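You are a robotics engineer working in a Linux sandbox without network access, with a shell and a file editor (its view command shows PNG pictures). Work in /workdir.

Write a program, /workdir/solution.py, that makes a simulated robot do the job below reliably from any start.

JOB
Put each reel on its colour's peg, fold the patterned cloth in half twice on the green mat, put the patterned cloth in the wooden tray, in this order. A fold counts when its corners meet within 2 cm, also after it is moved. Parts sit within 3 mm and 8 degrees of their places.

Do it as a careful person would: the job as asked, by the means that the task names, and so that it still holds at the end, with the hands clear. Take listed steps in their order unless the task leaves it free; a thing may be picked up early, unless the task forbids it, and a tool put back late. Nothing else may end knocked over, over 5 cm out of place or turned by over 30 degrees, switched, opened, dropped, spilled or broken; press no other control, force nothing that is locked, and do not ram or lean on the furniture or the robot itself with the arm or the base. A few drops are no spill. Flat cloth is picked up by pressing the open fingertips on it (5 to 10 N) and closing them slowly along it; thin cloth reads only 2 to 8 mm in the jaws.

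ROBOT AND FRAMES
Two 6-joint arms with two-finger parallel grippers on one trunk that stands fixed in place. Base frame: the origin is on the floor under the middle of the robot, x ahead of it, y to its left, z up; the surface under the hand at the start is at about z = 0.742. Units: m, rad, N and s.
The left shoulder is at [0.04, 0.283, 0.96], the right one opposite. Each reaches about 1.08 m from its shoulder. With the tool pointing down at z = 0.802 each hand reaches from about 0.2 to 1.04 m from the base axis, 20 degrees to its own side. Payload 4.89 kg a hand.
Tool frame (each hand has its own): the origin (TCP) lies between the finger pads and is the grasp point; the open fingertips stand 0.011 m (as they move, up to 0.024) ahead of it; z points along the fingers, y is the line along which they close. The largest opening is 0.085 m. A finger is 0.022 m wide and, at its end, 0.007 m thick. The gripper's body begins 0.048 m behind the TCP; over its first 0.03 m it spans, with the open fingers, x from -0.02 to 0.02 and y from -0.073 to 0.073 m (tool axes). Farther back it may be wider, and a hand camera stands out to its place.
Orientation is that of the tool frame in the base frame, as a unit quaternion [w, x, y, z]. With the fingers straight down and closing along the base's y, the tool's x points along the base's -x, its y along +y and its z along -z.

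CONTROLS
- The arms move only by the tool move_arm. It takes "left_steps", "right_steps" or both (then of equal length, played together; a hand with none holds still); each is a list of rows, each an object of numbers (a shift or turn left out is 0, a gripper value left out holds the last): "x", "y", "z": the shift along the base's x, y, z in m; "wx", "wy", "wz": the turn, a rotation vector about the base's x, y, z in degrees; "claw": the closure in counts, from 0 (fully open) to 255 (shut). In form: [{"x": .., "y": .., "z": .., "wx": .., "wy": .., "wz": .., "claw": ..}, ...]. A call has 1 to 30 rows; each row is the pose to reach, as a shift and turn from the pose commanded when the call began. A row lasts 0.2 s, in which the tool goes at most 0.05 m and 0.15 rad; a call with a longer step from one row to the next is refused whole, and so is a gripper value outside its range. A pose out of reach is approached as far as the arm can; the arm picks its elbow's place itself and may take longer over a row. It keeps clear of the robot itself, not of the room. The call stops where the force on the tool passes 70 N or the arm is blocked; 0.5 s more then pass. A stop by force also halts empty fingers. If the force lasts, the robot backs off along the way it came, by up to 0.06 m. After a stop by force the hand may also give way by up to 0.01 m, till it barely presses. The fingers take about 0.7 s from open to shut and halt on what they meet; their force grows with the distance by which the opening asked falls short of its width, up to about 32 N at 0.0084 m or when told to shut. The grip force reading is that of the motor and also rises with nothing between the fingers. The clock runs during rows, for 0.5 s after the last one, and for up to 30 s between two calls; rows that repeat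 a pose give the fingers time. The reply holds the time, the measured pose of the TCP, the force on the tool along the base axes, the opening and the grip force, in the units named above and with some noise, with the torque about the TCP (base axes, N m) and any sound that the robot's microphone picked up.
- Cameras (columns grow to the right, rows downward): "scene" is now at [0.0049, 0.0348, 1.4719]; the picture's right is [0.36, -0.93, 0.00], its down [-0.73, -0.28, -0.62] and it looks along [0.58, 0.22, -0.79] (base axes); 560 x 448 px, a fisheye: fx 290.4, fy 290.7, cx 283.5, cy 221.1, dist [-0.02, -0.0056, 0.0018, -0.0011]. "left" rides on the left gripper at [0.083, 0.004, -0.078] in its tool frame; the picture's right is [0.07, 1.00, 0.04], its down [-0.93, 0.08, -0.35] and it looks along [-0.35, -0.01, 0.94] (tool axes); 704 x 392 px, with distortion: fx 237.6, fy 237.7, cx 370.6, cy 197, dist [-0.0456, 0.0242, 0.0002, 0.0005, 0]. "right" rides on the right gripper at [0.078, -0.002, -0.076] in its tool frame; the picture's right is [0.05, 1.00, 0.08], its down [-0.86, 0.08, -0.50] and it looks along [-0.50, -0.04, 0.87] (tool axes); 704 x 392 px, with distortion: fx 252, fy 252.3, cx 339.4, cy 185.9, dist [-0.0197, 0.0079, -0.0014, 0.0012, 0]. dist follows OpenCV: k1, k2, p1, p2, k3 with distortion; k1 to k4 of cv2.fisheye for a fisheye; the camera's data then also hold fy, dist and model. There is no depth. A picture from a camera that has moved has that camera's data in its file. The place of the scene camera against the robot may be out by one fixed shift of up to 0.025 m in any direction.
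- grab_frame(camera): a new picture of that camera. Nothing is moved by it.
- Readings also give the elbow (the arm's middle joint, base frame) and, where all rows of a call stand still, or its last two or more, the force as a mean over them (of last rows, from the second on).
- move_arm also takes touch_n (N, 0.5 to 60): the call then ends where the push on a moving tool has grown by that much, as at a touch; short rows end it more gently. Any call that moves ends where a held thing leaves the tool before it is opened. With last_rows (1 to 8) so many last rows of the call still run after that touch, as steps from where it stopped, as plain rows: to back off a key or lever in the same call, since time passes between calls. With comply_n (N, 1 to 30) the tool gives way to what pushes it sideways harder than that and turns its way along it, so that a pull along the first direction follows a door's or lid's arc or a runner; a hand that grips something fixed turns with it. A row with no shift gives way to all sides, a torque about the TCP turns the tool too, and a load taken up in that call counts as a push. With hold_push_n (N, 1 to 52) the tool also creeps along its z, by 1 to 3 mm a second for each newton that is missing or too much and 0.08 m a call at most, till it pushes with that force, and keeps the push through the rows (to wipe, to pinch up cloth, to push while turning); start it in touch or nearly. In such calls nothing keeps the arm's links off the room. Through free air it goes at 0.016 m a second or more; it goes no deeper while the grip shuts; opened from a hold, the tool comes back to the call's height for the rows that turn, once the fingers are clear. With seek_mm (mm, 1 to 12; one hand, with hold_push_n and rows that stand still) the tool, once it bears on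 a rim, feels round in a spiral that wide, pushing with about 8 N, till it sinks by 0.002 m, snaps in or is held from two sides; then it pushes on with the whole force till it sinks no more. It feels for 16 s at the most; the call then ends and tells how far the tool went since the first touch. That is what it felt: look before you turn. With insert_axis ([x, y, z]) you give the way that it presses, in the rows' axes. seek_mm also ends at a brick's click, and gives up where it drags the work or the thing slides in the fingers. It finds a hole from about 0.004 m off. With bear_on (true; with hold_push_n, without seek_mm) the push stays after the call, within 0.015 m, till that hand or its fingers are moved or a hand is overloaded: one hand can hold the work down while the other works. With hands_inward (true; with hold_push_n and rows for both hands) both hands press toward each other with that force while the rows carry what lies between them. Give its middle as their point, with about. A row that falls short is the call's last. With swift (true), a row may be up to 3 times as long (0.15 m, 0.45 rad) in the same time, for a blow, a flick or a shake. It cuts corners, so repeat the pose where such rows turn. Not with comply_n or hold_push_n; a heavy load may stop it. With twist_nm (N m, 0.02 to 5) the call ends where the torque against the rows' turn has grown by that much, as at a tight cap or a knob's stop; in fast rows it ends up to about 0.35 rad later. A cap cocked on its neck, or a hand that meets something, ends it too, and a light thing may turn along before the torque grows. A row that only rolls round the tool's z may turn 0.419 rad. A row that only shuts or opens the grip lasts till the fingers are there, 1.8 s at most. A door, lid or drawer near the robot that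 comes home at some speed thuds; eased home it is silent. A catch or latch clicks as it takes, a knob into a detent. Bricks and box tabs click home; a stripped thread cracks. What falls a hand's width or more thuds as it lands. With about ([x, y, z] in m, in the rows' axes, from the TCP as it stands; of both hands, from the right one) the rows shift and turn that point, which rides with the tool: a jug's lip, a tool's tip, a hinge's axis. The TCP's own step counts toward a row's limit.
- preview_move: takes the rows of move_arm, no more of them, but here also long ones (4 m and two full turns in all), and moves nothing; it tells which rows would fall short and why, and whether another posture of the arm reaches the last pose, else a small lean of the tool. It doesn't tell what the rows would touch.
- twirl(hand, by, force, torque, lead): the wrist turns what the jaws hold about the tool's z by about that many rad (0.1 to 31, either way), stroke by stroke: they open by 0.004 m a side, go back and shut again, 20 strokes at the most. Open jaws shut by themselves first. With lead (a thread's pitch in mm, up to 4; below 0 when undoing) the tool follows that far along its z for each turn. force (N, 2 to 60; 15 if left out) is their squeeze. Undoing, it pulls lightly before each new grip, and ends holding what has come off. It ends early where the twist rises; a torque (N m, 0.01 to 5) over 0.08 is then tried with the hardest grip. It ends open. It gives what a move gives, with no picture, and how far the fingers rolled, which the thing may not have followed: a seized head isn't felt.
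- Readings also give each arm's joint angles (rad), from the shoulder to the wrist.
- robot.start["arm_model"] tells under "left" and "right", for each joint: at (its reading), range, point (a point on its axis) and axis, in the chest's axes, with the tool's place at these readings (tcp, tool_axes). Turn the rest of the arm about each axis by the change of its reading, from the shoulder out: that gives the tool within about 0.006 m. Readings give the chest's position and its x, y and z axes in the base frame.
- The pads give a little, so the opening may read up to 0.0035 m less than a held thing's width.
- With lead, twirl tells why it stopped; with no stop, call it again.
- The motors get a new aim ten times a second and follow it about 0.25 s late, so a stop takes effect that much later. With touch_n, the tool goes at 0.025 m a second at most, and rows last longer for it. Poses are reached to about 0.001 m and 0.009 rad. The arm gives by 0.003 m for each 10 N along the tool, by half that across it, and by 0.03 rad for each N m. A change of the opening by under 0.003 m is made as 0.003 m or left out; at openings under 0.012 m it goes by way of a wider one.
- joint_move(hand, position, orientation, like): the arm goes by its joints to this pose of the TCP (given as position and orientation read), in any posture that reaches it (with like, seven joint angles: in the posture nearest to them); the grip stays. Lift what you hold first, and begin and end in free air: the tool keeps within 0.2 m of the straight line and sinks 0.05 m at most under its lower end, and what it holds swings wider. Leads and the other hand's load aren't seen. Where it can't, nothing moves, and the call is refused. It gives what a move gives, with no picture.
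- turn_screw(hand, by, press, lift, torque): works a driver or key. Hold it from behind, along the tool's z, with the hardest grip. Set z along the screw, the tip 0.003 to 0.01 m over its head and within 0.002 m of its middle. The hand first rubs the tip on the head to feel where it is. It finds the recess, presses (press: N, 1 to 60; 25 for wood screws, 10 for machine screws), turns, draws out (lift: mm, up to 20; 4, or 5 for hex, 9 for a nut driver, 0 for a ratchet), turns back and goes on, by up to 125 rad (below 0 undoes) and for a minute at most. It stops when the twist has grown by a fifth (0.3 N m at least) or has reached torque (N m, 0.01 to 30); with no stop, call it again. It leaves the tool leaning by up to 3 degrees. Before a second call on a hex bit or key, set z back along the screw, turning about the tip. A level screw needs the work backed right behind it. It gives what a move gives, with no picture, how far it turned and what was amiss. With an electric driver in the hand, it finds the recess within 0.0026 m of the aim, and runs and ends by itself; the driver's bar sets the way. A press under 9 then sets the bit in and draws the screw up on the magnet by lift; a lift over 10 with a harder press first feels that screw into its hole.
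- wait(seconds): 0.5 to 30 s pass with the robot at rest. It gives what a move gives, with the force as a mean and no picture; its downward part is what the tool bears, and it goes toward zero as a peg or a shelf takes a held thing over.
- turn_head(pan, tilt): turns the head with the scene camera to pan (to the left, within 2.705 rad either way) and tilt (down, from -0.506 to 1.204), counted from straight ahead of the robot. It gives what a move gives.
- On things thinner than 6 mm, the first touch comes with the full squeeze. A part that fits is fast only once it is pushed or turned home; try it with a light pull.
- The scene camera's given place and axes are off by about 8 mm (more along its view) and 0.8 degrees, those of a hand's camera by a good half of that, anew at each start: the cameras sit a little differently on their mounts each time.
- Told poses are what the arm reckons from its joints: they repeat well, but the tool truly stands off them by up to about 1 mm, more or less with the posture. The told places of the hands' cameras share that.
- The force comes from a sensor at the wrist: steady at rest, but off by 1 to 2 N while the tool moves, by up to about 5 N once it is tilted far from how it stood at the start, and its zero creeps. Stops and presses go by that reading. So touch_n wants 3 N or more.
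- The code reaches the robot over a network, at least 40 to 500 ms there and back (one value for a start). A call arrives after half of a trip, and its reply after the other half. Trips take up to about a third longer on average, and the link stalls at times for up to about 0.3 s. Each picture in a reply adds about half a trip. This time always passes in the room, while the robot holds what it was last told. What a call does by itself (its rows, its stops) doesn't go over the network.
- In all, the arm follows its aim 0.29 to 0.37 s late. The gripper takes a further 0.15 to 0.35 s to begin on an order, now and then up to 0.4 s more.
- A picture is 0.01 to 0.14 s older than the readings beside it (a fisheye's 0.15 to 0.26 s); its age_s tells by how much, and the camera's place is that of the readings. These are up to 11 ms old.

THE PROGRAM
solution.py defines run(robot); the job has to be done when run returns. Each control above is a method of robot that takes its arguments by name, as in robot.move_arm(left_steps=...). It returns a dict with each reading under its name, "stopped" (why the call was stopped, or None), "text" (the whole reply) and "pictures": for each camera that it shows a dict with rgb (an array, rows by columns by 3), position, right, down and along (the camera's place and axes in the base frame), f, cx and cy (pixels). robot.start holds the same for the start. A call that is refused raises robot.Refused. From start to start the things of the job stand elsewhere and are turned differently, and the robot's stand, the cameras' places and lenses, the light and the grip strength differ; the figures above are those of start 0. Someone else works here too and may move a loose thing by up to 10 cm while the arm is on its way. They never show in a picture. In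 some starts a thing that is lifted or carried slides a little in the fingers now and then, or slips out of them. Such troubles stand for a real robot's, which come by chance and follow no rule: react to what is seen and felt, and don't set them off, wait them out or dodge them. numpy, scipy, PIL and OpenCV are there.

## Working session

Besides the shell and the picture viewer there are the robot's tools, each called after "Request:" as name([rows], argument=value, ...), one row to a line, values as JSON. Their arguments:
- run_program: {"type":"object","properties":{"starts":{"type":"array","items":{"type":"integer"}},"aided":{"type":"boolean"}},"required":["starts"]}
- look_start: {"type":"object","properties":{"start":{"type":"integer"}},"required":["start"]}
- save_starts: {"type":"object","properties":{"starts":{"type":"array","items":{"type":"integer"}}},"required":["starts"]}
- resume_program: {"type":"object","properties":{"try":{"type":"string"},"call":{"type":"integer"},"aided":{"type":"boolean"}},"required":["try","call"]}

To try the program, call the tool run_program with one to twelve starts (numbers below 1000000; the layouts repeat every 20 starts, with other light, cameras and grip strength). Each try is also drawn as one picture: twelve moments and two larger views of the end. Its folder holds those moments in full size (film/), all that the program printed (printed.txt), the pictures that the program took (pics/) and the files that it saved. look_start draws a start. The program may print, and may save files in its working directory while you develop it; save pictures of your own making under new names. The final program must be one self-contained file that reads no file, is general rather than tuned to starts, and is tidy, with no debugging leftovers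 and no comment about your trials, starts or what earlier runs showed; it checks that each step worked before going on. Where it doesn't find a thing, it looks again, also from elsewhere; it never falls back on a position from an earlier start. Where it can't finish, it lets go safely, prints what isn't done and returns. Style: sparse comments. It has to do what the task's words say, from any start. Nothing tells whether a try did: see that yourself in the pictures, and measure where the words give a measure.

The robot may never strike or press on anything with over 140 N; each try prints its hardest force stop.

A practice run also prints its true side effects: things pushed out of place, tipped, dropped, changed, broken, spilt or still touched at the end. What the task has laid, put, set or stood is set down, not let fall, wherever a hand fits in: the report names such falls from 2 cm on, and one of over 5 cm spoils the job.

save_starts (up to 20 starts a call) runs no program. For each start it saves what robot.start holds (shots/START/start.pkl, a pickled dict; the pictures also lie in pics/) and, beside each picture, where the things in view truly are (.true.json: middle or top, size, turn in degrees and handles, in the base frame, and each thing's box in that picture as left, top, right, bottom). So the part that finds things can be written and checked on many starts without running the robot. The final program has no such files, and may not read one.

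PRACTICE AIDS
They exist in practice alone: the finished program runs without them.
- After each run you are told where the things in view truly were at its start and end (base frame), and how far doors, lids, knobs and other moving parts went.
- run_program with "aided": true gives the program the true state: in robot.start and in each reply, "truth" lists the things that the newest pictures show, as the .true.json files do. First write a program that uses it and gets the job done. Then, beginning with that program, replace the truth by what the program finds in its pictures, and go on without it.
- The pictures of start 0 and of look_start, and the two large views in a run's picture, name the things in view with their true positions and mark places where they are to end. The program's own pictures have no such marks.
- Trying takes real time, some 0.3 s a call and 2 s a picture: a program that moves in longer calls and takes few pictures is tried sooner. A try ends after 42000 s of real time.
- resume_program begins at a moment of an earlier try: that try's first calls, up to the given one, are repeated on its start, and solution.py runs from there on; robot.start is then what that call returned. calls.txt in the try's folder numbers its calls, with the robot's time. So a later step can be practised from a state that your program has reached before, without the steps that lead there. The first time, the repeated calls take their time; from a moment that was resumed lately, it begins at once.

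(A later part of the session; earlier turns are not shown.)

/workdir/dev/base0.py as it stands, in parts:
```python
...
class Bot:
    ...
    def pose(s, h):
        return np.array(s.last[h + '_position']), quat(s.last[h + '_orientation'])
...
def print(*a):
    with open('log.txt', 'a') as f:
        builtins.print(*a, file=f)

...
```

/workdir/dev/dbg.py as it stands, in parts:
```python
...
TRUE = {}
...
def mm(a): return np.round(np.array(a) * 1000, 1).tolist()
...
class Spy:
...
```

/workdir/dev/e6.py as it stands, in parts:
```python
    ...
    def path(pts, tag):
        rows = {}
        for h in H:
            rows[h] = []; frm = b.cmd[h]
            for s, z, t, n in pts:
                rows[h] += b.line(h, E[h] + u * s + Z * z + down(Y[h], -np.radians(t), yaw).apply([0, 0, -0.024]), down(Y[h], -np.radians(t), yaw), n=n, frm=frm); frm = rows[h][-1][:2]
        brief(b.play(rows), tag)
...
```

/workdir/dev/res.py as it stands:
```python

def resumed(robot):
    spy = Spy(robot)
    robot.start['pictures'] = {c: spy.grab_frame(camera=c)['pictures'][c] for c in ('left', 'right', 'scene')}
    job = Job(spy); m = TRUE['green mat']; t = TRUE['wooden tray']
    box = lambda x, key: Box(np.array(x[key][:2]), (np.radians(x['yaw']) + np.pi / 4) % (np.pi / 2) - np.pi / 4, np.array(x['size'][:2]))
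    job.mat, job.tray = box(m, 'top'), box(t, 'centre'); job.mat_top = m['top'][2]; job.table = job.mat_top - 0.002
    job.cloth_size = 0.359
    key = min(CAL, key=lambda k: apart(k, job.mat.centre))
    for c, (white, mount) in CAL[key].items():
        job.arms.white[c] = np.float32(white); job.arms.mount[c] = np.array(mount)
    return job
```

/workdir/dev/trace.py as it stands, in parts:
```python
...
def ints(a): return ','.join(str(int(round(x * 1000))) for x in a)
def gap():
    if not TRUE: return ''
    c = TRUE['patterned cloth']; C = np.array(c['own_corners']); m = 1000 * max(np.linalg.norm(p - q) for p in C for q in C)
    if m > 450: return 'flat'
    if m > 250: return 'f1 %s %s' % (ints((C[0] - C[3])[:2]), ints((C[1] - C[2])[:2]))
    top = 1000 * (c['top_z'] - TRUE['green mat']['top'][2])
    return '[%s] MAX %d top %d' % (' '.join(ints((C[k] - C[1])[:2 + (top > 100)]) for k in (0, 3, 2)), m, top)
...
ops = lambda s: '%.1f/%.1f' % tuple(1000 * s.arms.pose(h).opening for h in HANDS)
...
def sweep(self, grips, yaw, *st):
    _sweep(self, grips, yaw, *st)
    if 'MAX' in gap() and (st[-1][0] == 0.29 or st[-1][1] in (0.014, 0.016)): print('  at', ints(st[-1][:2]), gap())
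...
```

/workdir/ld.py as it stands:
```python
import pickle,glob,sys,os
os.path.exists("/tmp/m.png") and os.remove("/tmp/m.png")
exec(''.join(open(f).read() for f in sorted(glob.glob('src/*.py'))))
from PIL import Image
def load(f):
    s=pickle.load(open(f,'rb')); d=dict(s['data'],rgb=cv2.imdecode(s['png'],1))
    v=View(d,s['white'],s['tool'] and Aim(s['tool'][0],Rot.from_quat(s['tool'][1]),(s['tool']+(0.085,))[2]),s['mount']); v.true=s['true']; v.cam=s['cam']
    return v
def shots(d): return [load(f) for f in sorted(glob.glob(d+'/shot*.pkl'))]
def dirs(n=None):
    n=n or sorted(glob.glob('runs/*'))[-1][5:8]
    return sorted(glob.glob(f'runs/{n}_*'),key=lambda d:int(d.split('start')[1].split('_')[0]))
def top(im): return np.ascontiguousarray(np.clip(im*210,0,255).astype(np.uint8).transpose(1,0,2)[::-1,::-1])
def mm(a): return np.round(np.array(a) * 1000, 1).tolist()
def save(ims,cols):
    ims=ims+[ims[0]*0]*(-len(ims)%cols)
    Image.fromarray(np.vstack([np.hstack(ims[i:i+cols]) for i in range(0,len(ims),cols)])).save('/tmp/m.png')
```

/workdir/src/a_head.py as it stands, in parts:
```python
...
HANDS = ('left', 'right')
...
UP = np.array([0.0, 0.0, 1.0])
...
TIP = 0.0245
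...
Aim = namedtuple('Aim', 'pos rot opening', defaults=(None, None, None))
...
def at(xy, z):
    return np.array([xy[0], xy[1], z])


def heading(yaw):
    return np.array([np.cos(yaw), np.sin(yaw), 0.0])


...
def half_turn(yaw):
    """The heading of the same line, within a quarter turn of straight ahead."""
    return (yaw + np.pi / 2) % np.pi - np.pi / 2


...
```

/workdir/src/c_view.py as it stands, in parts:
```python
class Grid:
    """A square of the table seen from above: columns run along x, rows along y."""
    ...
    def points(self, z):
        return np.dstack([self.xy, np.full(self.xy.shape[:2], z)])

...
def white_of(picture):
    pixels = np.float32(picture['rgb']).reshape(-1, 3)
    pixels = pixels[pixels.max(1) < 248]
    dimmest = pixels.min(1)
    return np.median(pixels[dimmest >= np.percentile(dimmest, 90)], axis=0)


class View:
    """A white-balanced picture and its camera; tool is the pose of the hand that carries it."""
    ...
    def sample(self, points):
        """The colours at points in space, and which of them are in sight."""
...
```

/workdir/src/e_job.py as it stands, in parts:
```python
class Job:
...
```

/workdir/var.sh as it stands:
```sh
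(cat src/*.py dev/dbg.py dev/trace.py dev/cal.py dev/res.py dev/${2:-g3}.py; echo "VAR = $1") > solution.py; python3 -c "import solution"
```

```bash
cd /workdir; cat runs/067_start2017/pics/209_left.json; echo; cat > t24.py <<'E'
import json
exec(open('ld.py').read())
def pic(f):
    d=json.load(open(f[:-4]+'.json')); d['rgb']=np.array(Image.open(f).convert('RGB'))
    return View(d,white_of(d))
d=sys.argv[1]; ims=[]
for spec in sys.argv[2:]:
    n,x,y=spec.split(',')
    v=pic(glob.glob(f'{d}/pics/{n}_*.png')[0])
    g=Grid((float(x),float(y)),0.2,0.001)
    im=top(v.sample(g.points(0.75))[0]); cv2.putText(im,n,(5,15),0,0.5,(255,255,0)); ims.append(im)
save(ims,4)
E
python3 t24.py runs/067_start2017 187,.72,.08 189,.72,.08 209,.72,.08 211,.72,.08 215,.72,.08 227,.72,.08 229,.72,.08 234,.72,.08 240,.72,.0 242,.72,.0 261,.81,-.32 264,.81,-.32
```

```text
{"position": [0.7226, 0.2951, 1.1207], "right": [0.9978, -0.0494, 0.0437], "down": [-0.0644, -0.8739, 0.4819], "along": [0.0144, -0.4836, -0.8751], "f": 306.6, "cx": 352.7, "cy": 203.0, "fy": 306.8, "dist": [-0.0519, 0.0057, 0.0012, 0.0014, 0], "model": "radial", "age_s": 0.025}
```

View /tmp/m.png

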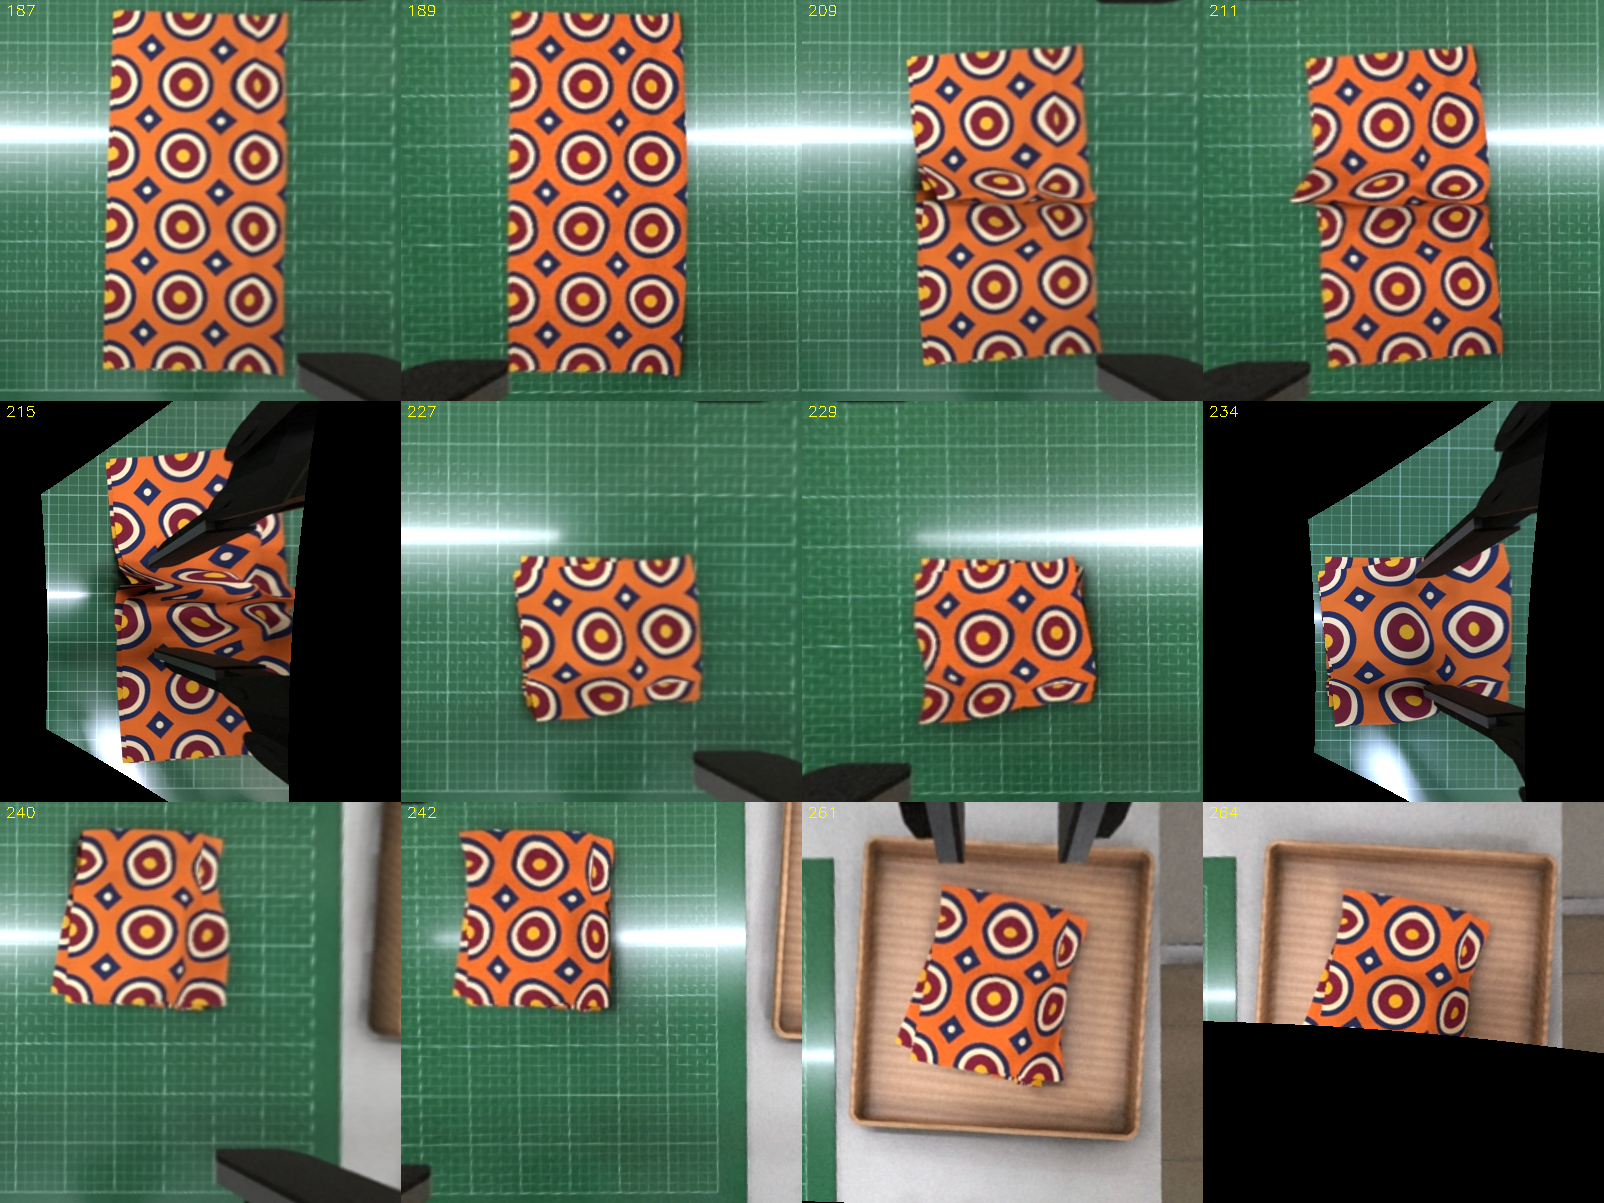

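```bash
cd /workdir; cat dev/watch.py; cat dev/h9.py; cat > t25.py <<'E'
import json
exec(open('ld.py').read())
d=sys.argv[1]
print(sorted(os.path.basename(f) for f in glob.glob(d+'/pics/*.png'))[:18])
E
python3 t25.py runs/067_start2017; for d in runs/066_* runs/067_*; do echo -n "$d "; awk '{t[NR]=$2} END{for(i=NR-46;i<=NR-38;i++) printf "%.1f ", t[i]-t[i-1]; print ""}' $d/calls.txt; done
```

```text
def watch(job, edge, yaw):
    arms = job.arms
    rot = down(yaw - np.pi / 2, 60, yaw - np.pi / 2)
    pos = at(edge, job.mat_top + 0.08) + heading(yaw + np.pi / 2) * 0.045
    arms.move(({'left': Aim(pos + UP * 0.05, rot, OPEN)}, 1), ({'left': Aim(pos, rot)}, 2))


def fail():
    import traceback; print([l.strip()[:90] for l in traceback.format_exc().split('\n') if l.strip()[:1] not in '~^F'][-3:])
_ends = find_ends; ENDS = []
def find_ends(view, *a):
    e = _ends(view, *a); ENDS.append('%d%+d' % (500 * sum(e), round(1000 * (e[0] - e[1]))))
    if len(ENDS) == 2: print('e', *ENDS); ENDS.clear()
    return e
def run(robot):
    job = Job(Spy(robot)) if robot.start['t'] < 1 else resumed(robot)
    steps = (job.get_bearings, job.fold_first, job.turn_half) if robot.start['t'] < 1 else ()
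    try:
        for step in steps + (job.fold_second, job.turn_quarter, job.trail_into_tray, job.check_tray): job.attempt(step)
        print('END', gap())
    except Exception: fail()
['000_left.png', '000_right.png', '000_scene.png', '002_scene.png', '005_left.png', '009_left.png', '013_left.png', '017_left.png', '021_left.png', '026_right.png', '030_right.png', '034_right.png', '038_right.png', '041_right.png', '047_right.png', '051_right.png', '054_right.png', '058_right.png']
runs/066_start2000 1.1 0.1 2.2 2.2 24.0 1.3 2.0 2.3 3.8 
runs/066_start2001 1.2 0.2 2.2 2.1 11.8 1.4 1.9 2.6 3.8 
runs/066_start2002 1.1 0.1 2.0 2.1 18.9 1.3 1.9 2.5 3.7 
runs/066_start2003 1.3 0.4 2.5 2.4 14.8 1.6 2.2 2.6 4.1 
runs/066_start2004 1.1 0.0 2.1 2.0 14.6 1.3 1.9 2.4 3.8 
runs/066_start2005 1.2 0.3 2.3 2.3 14.9 1.5 2.1 2.4 3.9 
runs/066_start2006 1.2 0.2 2.2 2.1 19.0 1.4 1.9 2.5 4.0 
runs/066_start2007 1.2 0.2 2.2 2.2 24.0 1.5 2.0 2.6 3.8 
runs/066_start2008 1.2 0.1 2.3 2.1 14.8 1.4 2.0 2.5 3.9 
runs/066_start2009 1.2 0.3 2.4 2.2 24.0 1.5 2.1 2.5 4.0 
runs/067_start2010 1.3 0.2 2.3 2.3 20.3 1.5 2.1 2.6 3.9 
runs/067_start2011 1.2 0.2 2.3 2.2 9.9 1.4 2.1 2.6 3.8 
runs/067_start2012 1.1 0.1 2.1 2.1 19.1 1.3 1.9 2.3 3.8 
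runs/067_start2013 1.0 0.1 2.0 2.1 10.6 1.3 1.9 2.3 3.6 
runs/067_start2014 1.4 0.3 2.4 2.2 24.5 1.5 2.2 2.5 3.9 
runs/067_start2015 1.1 0.1 2.2 2.1 10.7 1.4 2.0 2.4 3.7 
runs/067_start2016 1.3 0.2 2.2 2.1 23.4 1.4 2.0 2.4 3.8 
runs/067_start2017 1.4 0.3 2.5 2.3 24.3 1.6 2.2 2.8 3.9 
runs/067_start2018 1.1 0.1 2.1 2.1 16.3 1.3 1.9 2.3 3.7 
runs/067_start2019 1.2 0.1 2.2 2.2 10.0 1.4 2.0 3.2 4.7 
```

```bash
cd /workdir; cat > dev/i1.py <<'E'

def run(robot):
    spy = Spy(robot)
    for c in ('left', 'right', 'scene'): spy.grab_frame(camera=c)
    c = TRUE['patterned cloth']
    builtins.print(gap(), mm(c['own_corners']), [(robot.start[h + '_position'], robot.start[h + '_opening']) for h in HANDS])
E
bash var.sh 0 i1
```

```text
(no output)
```

Request:
resume_program(try="067_start2017", call=184, aided=true)

```text
start 2017: the program ran to its end; ended at 397 s after 3 calls; force stops 0; side effects: wax print is still touched; picture: runs/068_start2017/film.png
truly, at the start (base frame, m): blue thread reel middle [0.603, -0.427, 0.767], turned 121.0 degrees; yellow thread reel middle [0.624, -0.197, 0.767], turned 152.0 degrees; red thread reel middle [0.618, -0.261, 0.767], turned -97.0 degrees; patterned cloth middle [0.734, 0.106, 0.748], its own corners [[0.929, -0.057, 0.748], [0.899, 0.299, 0.748], [0.54, 0.27, 0.748], [0.57, -0.088, 0.748]], 100% lying open; green mat top [0.724, 0.081, 0.747], turned 90.0 degrees; order tray top [0.812, -0.317, 0.75], turned -94.0 degrees; reel holder middle [0.519, -0.311, 0.767], turned -96.0 degrees; wooden tray middle [0.812, -0.317, 0.76], turned -94.0 degrees
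truly, at the end (base frame, m): patterned cloth middle [0.675, 0.074, 0.757], its own corners [[0.746, 0.165, 0.748], [0.678, 0.13, 0.749], [0.761, 0.158, 0.748], [0.742, 0.166, 0.748]], 20% lying open; green mat top [0.724, 0.081, 0.747], turned 90.0 degrees; reel holder middle [0.519, -0.311, 0.767], turned -96.0 degrees; wooden tray middle [0.812, -0.317, 0.76], turned -94.0 degrees
[68,35 64,36 83,28] MAX 87 top 31 [[746.0, 165.0, 748.0], [678.0, 130.0, 749.0], [761.0, 158.0, 748.0], [742.0, 166.0, 748.0]] [([0.6085, 0.1333, 0.7746], 0.0023), ([0.6195, 0.0065, 0.776], 0.0023)]
```

Request:
resume_program(try="067_start2017", call=190, aided=true)

```text
start 2017: the program ran to its end; ended at 407 s after 3 calls; force stops 0; side effects: none; picture: runs/069_start2017/film.png
truly, at the start (base frame, m): blue thread reel middle [0.603, -0.427, 0.767], turned 121.0 degrees; yellow thread reel middle [0.624, -0.197, 0.767], turned 152.0 degrees; red thread reel middle [0.618, -0.261, 0.767], turned -97.0 degrees; patterned cloth middle [0.734, 0.106, 0.748], its own corners [[0.929, -0.057, 0.748], [0.899, 0.299, 0.748], [0.54, 0.27, 0.748], [0.57, -0.088, 0.748]], 100% lying open; green mat top [0.724, 0.081, 0.747], turned 90.0 degrees; order tray top [0.812, -0.317, 0.75], turned -94.0 degrees; reel holder middle [0.519, -0.311, 0.767], turned -96.0 degrees; wooden tray middle [0.812, -0.317, 0.76], turned -94.0 degrees
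truly, at the end (base frame, m): blue thread reel middle [0.527, -0.251, 0.78], turned 169.0 degrees; yellow thread reel middle [0.52, -0.311, 0.78], turned -161.0 degrees; red thread reel middle [0.513, -0.372, 0.78], turned -91.0 degrees; patterned cloth middle [0.674, 0.074, 0.754], its own corners [[0.747, 0.165, 0.748], [0.678, 0.13, 0.749], [0.762, 0.158, 0.748], [0.743, 0.166, 0.748]], 21% lying open; green mat top [0.724, 0.081, 0.747], turned 90.0 degrees; order tray top [0.812, -0.317, 0.75], turned -94.0 degrees; wooden tray middle [0.812, -0.317, 0.76], turned -94.0 degrees; teal t-shirt middle [0.711, 0.545, 0.771], its own corners (two of the hem, then the upper outer ends) [[0.729, 0.538, 0.747], [0.695, 0.596, 0.747], [0.673, 0.632, 0.751], [0.777, 0.473, 0.746]], the middle of its top edge [0.71, 0.66, 0.747], 24% lying open; reel holder middle [0.519, -0.311, 0.767], turned -96.0 degrees
[69,35 65,36 84,28] MAX 88 top 22 [[747.0, 165.0, 748.0], [678.0, 130.0, 749.0], [762.0, 158.0, 748.0], [743.0, 166.0, 748.0]] [([0.7239, 0.2117, 1.0413], 0.0851), ([0.7236, -0.049, 1.0425], 0.0851)]
```

```bash
cd /workdir; cat src/*.py > solution.py; cmp solution.py runs/067_start2017/solution.py && echo clean
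```

```text
clean
```

```bash
cd /workdir; cat > dev/i2.py <<'E'

def lifted(robot):
    spy = Spy(robot)
    robot.start['pictures'] = {c: spy.grab_frame(camera=c)['pictures'][c] for c in ('left', 'right', 'scene')}
    job = Job(spy); m = TRUE['green mat']
    job.mat_top = m['top'][2]; job.table = job.mat_top - 0.002
    grips = {}
    for h in HANDS:
        p = job.arms.pose(h)
        grips[h] = Aim(p.pos + p.rot.apply(UP * TIP) - UP * 0.025, p.rot)
    y = grips['left'].rot.apply([0, 1, 0]); yaw = half_turn(np.arctan2(y[1], y[0]))
    return job, grips, yaw
def show(job, tag):
    p = job.arms.pose('left'); tip = p.pos + p.rot.apply(UP * TIP)
    job.robot.grab_frame(camera='left')
    C = np.array(TRUE['patterned cloth']['own_corners'])
    builtins.print(tag, 'tipz', ints([tip[2] - job.mat_top]), ' '.join(ints(C[k] - at(tip, job.mat_top)) for k in (1, 2, 3, 0)), ops(job))
def run(robot):
    job, grips, yaw = lifted(robot)
    hang = 0.305 / 2 - 0.03
    show(job, 'start')
    for h, l in ((0.07, 4), (0.11, 8), (0.14, 12), (hang + 0.05, 15)):
        job.sweep(grips, yaw, (0, h, l, 2)); show(job, 'up')
    ends = {h: Aim(g.pos - heading(yaw) * 0.08, g.rot) for h, g in grips.items()}
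    for st in ((0.29, hang + 0.05, 35, 8), (0.27, hang + 0.035, 35, 1), (0.21, hang + 0.01, 33, 3), (0.15, hang - 0.015, 30, 3), (0.09, hang - 0.06, 35, 3), (0, 0.014, 45, 6)):
        job.sweep(ends, yaw, st); show(job, ints(st[:2]))
E
bash var.sh 0 i2
```

```text
(no output)
```

Request:
resume_program(try="067_start2017", call=181, aided=true)

```text
start 2017: the program ran to its end; ended at 410 s after 24 calls; force stops 0; side effects: wax print is still touched; picture: runs/070_start2017/film.png
truly, at the start (base frame, m): blue thread reel middle [0.603, -0.427, 0.767], turned 121.0 degrees; yellow thread reel middle [0.624, -0.197, 0.767], turned 152.0 degrees; red thread reel middle [0.618, -0.261, 0.767], turned -97.0 degrees; patterned cloth middle [0.734, 0.106, 0.748], its own corners [[0.929, -0.057, 0.748], [0.899, 0.299, 0.748], [0.54, 0.27, 0.748], [0.57, -0.088, 0.748]], 100% lying open; green mat top [0.724, 0.081, 0.747], turned 90.0 degrees; order tray top [0.812, -0.317, 0.75], turned -94.0 degrees; reel holder middle [0.519, -0.311, 0.767], turned -96.0 degrees; wooden tray middle [0.812, -0.317, 0.76], turned -94.0 degrees
truly, at the end (base frame, m): patterned cloth middle [0.677, 0.076, 0.757], its own corners [[0.748, 0.167, 0.748], [0.681, 0.139, 0.748], [0.766, 0.158, 0.748], [0.745, 0.167, 0.748]], 21% lying open; green mat top [0.724, 0.081, 0.747], turned 90.0 degrees; reel holder middle [0.519, -0.311, 0.767], turned -96.0 degrees; wooden tray middle [0.812, -0.317, 0.76], turned -94.0 degrees
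start tipz 22 -115,15,1 -124,17,1 112,35,1 117,33,1 2.3/2.3
up tipz 66 -82,19,1 -92,21,1 83,31,1 87,29,1 2.3/2.3
up tipz 106 -38,18,1 -53,20,1 31,28,1 54,27,1 2.3/2.3
up tipz 136 -20,7,19 -13,15,1 2,24,19 4,20,18 2.3/2.3
up tipz 169 -15,8,50 -7,17,31 5,25,52 7,22,51 2.3/2.3
290,172 tipz 169 -12,13,49 -8,17,31 8,27,56 15,24,54 2.3/2.3
270,158 tipz 154 -7,14,33 -2,17,15 9,27,41 15,24,39 2.3/2.3
210,132 tipz 129 -8,12,8 26,16,1 10,27,16 11,24,13 2.3/2.3
150,108 tipz 104 -4,16,1 73,18,1 52,27,3 55,27,2 2.3/2.3
90,62 tipz 59 30,3,1 120,21,1 99,32,3 103,31,2 2.3/2.3
0,14 tipz 11 53,5,1 138,24,1 117,33,1 120,33,1 2.3/2.3
```

```bash
cd /workdir; cat src/*.py > solution.py; ls runs/070*/pics
```

```text
222_left.json
222_left.png
223_right.json
223_right.png
224_scene.json
224_scene.png
225_left.json
225_left.png
227_left.json
227_left.png
229_left.json
229_left.png
231_left.json
231_left.png
233_left.json
233_left.png
235_left.json
235_left.png
237_left.json
237_left.png
239_left.json
239_left.png
241_left.json
241_left.png
243_left.json
243_left.png
246_left.json
246_left.png
```

```bash
cd /workdir; python3 - <<'E'
from PIL import Image, ImageDraw
ns=[225,231,233,235,237,239,241,243,246]
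M=Image.new('RGB',(1620,1080))
for k,n in enumerate(ns):
    i=Image.open(f'runs/070_start2017/pics/{n}_left.png').convert('RGB').crop((190,110,490,310)).resize((540,360),Image.LANCZOS)
    ImageDraw.Draw(i).text((3,3),str(n),fill=(255,255,0)); M.paste(i,(540*(k%3),360*(k//3)))
M.save('/tmp/m.png')
E
```

```text
(no output)
```

View /tmp/m.png

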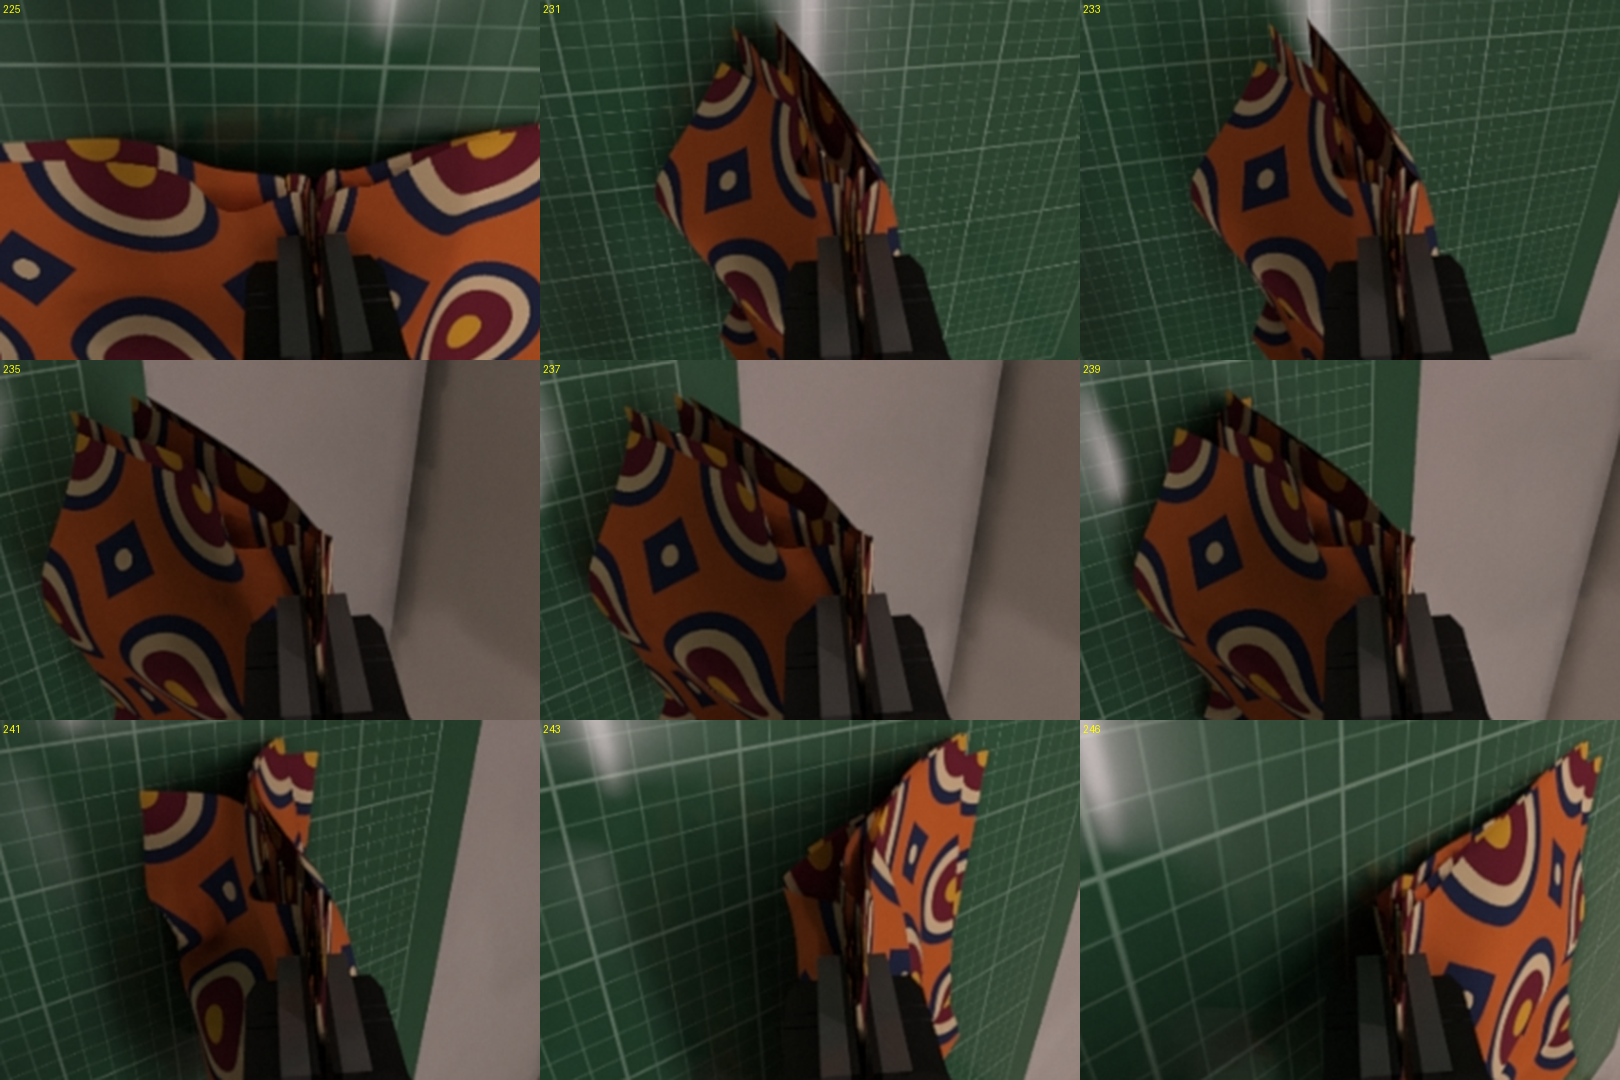

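```bash
cd /workdir; sed '/^def run/,$d' dev/i2.py > dev/i3.py; cat >> dev/i3.py <<'E'
def run(robot):
    job, grips, yaw = lifted(robot)
    hang = 0.305 / 2 - 0.03
    job.sweep(grips, yaw, (0, hang + 0.05, 15, 6))
    ends = {h: Aim(g.pos - heading(yaw) * 0.08, g.rot) for h, g in grips.items()}
    ways = {
     'flat': ((0.28, hang + 0.02, 35, 2), (0.12, hang - 0.015, 35, 7), (0.075, hang - 0.06, 35, 3)),
     'fast': ((0.27, hang + 0.035, 35, 1), (0.15, hang - 0.015, 30, 3), (0.09, hang - 0.06, 35, 2)),
     'low': ((0.27, hang + 0.015, 35, 2), (0.12, hang - 0.03, 35, 7), (0.08, hang - 0.06, 35, 2)),
     'lean': ((0.29, hang + 0.05, 55, 3), (0.27, hang + 0.035, 55, 1), (0.15, hang - 0.015, 55, 5), (0.09, hang - 0.06, 50, 3)),
     'orig': ((0.27, hang + 0.035, 35, 1), (0.15, hang - 0.015, 30, 5), (0.09, hang - 0.06, 35, 3)),
    }
    names = list(ways); names = names[VAR:] + names[:VAR]
    for name in names:
        job.sweep(ends, yaw, (0.29, hang + 0.05, 35, 8)); show(job, '  hang')
        job.sweep(ends, yaw, *ways[name]); show(job, name)
        job.sweep(ends, yaw, (0.09, hang + 0.05, 35, 5))
E
bash var.sh 0 i3
```

```text
(no output)
```

Request:
resume_program(try="067_start2017", call=181, aided=true)

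```text
start 2017: the program ran to its end; ended at 434 s after 29 calls; force stops 0; side effects: wax print is still touched; picture: runs/071_start2017/film.png
truly, at the start (base frame, m): blue thread reel middle [0.603, -0.427, 0.767], turned 121.0 degrees; yellow thread reel middle [0.624, -0.197, 0.767], turned 152.0 degrees; red thread reel middle [0.618, -0.261, 0.767], turned -97.0 degrees; patterned cloth middle [0.734, 0.106, 0.748], its own corners [[0.929, -0.057, 0.748], [0.899, 0.299, 0.748], [0.54, 0.27, 0.748], [0.57, -0.088, 0.748]], 100% lying open; green mat top [0.724, 0.081, 0.747], turned 90.0 degrees; order tray top [0.812, -0.317, 0.75], turned -94.0 degrees; reel holder middle [0.519, -0.311, 0.767], turned -96.0 degrees; wooden tray middle [0.812, -0.317, 0.76], turned -94.0 degrees
truly, at the end (base frame, m): blue thread reel middle [0.527, -0.251, 0.78], turned 169.0 degrees; yellow thread reel middle [0.52, -0.311, 0.78], turned -161.0 degrees; red thread reel middle [0.513, -0.372, 0.78], turned -91.0 degrees; patterned cloth middle [0.723, 0.079, 0.872], its own corners [[0.728, 0.167, 0.801], [0.7, 0.163, 0.8], [0.729, 0.155, 0.776], [0.728, 0.168, 0.803]], 6% lying open; green mat top [0.724, 0.081, 0.747], turned 90.0 degrees; order tray top [0.812, -0.317, 0.75], turned -94.0 degrees; wooden tray middle [0.812, -0.317, 0.76], turned -94.0 degrees; reel holder middle [0.519, -0.311, 0.767], turned -96.0 degrees; teal t-shirt middle [0.711, 0.545, 0.771], its own corners (two of the hem, then the upper outer ends) [[0.729, 0.538, 0.747], [0.695, 0.596, 0.747], [0.673, 0.632, 0.751], [0.777, 0.473, 0.746]], the middle of its top edge [0.71, 0.66, 0.747], 24% lying open
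  hang tipz 170 -10,13,48 -6,16,30 6,26,56 17,25,54 2.3/2.3
flat tipz 60 57,40,1 108,26,1 85,33,1 91,32,1 2.3/2.3
  hang tipz 169 -17,22,55 9,15,31 7,26,56 14,25,54 2.3/2.3
fast tipz 59 61,38,1 111,23,1 88,33,1 94,32,1 2.3/2.3
  hang tipz 169 -15,23,54 13,15,31 15,25,55 15,25,53 2.3/2.3
low tipz 59 67,36,1 111,23,1 87,33,1 95,32,1 2.3/2.3
  hang tipz 169 -17,23,54 12,15,30 13,26,56 13,26,54 2.3/2.3
lean tipz 59 76,33,1 112,23,1 82,36,1 88,36,2 2.3/2.3
  hang tipz 169 -16,22,54 10,15,30 10,27,57 10,26,55 2.3/2.3
orig tipz 59 69,35,1 112,23,1 86,34,1 94,33,1 2.3/2.3
```

```bash
cd /workdir; cat src/*.py > solution.py
```

```text
(no output)
```

```bash
cd /workdir; cmp solution.py runs/067_start2010/solution.py && cmp solution.py runs/066_start2000/solution.py && echo "final = tested"; grep -nE "truth|open\(|pickle|print\(" solution.py; for d in runs/066_start200{3,0,1,2,9} runs/067_start201{1,2,5}; do echo -n "${d#*start} "; awk '{printf "%s", substr($4,1,1)}' $d/calls.txt | sed 's/wg/L/g'; echo; done
```

```text
final = tested
961:            print(f'Not done: {", ".join(undone)} ({trouble}).')
2003 LmLmLmLmLmLmmLmLmLmLmLmmLmLmLmLmmLmmmmmmLmmmmmmmLmLmmLmmmmmmLmmmmmmmLmLmmLmmmmmmLmmmmmmmLmLmLLmLmmmmmmmmmmmmLLmmLmmmmLLmLmmmmmmmmmmmmmLLmLmmmmmmmmmLLmmLmmmmLLmmLmLmmmmmmmmLmL
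2000 LmLmLmLmLmLmmLmLmLmLmLmmLmLmLmLmmLmmmmmmmmLmLmLmLmLmLmLmLmLmLmLmLmLmmmmmmmmmmmmmmLmLmLmLmmLmmmmmmLmmmmmmmLmLmmLmmmmmmLmmmmmmmLmLmmLmmmmmmLmmmmmmmLmLmLLmLmmmmmmmmmmmmLLmmLmmmmLLmLmmmmmmmmmmmmmLLmLmmmmmmmmmLLmmLmmmmLLmmLmLmmmmmmmmLmL
2001 LmLmLmLmLmLmmLmLmLmLmLmmLmLmLmLmLmLmmLmmmmmmLmmmmmmmLmLmLmLmmLmmmmmmLmmmmmmmLmLmmLmmmmmmLmmmmmmmLmLmLLmLmmmmmmmmmmmmLLmmLmmmmLLmLmmmmmmmmmmmmmLLmLmmmmmmmmmLLmmLmmmmLLmmLmLmmmmmmmmLmL
2002 LmLmLmLmLmLmmLmLmLmLmLmmLmLmLmLmmLmmmmmmLmmmmmmmLmLmmLmmmmmmmmmLmLmLmLmLmLmLmLmLmLmLmLmLmmmmmmmmmmmmmmLmLmLmLmmLmmmmmmLmmmmmmmLmLmmLmmmmmmLmmmmmmmLmLmLLmLmmmmmmmmmmmmLLmmLmmmmLLmLmmmmmmmmmmmmmLLmLmmmmmmmmmLLmmLmmmmLLmmLmLmmmmmmmmLmL
2009 LmLmLmLmLmLmmLmLmLmLmLmmLmLmLmLmmLmmmmmmLmmmmmmmLmLmLmLmmLmmmmmmmmLmLmLmLmmLmmmmmmLmmmmmmmLmLmLmLmmLmmmmmmLmmmmmmmLmLmLLmLmmmmmmmmmmmmLLmmLmmmmLLmLmmmmmmmmmmmmmLLmLmmmmmmmmmLLmmLmmmmLLmmLmLmmmmmmmmLmL
2011 LmLmLmLmLmLmmLmLmLmLmLmmLmLmLmLmmLmmmmmmmmLmLmmLmmmmmmLmmmmmmmLmLmmLmmmmmmLmmmmmmmmLmLmmLmmmmmmLmmmmmmmLmLmLLmLmmmmmmmmmmmmLLmmLmmmmLLmLmmmmmmmmmmmmmLLmLmmmmmmmmmLLmmLmmmmLLmmLmLmmmmmmmmLmL
2012 LmLmLmLmLmLmmLmLmLmLmLmmLmLmLmLmmLmmmmmmmmLmLmmLmmmmmmLmmmmmmmLmLmmLmmmmmmLmmmmmmmLmLmmLmmmmmmLmmmmmmmLmLmLLmLmmmmmmmmmmmmLLmmLmmmmLLmLmmmmmmmmmmmmmLLmLmmmmmmmmmLLmmLmmmmLLmmLmLmmmmmmmmLmL
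2015 LmLmLmLmLmLmmLmLmLmLmLmmLmLmLmLmmLmmmmmmLmmmmmmmLmLmLmLmmLmmmmmmLmmmmmmmLmLmLmLmmLmmmmmmLmmmmmmmLmLmLLmLmmmmmmmmmmmmLLmmLmmmmLLmLmmmmmmmmmmmmmLLmLmmmmmmmmmLLmmLmmmmLLmmLmLmmmmmmmmLmL
```

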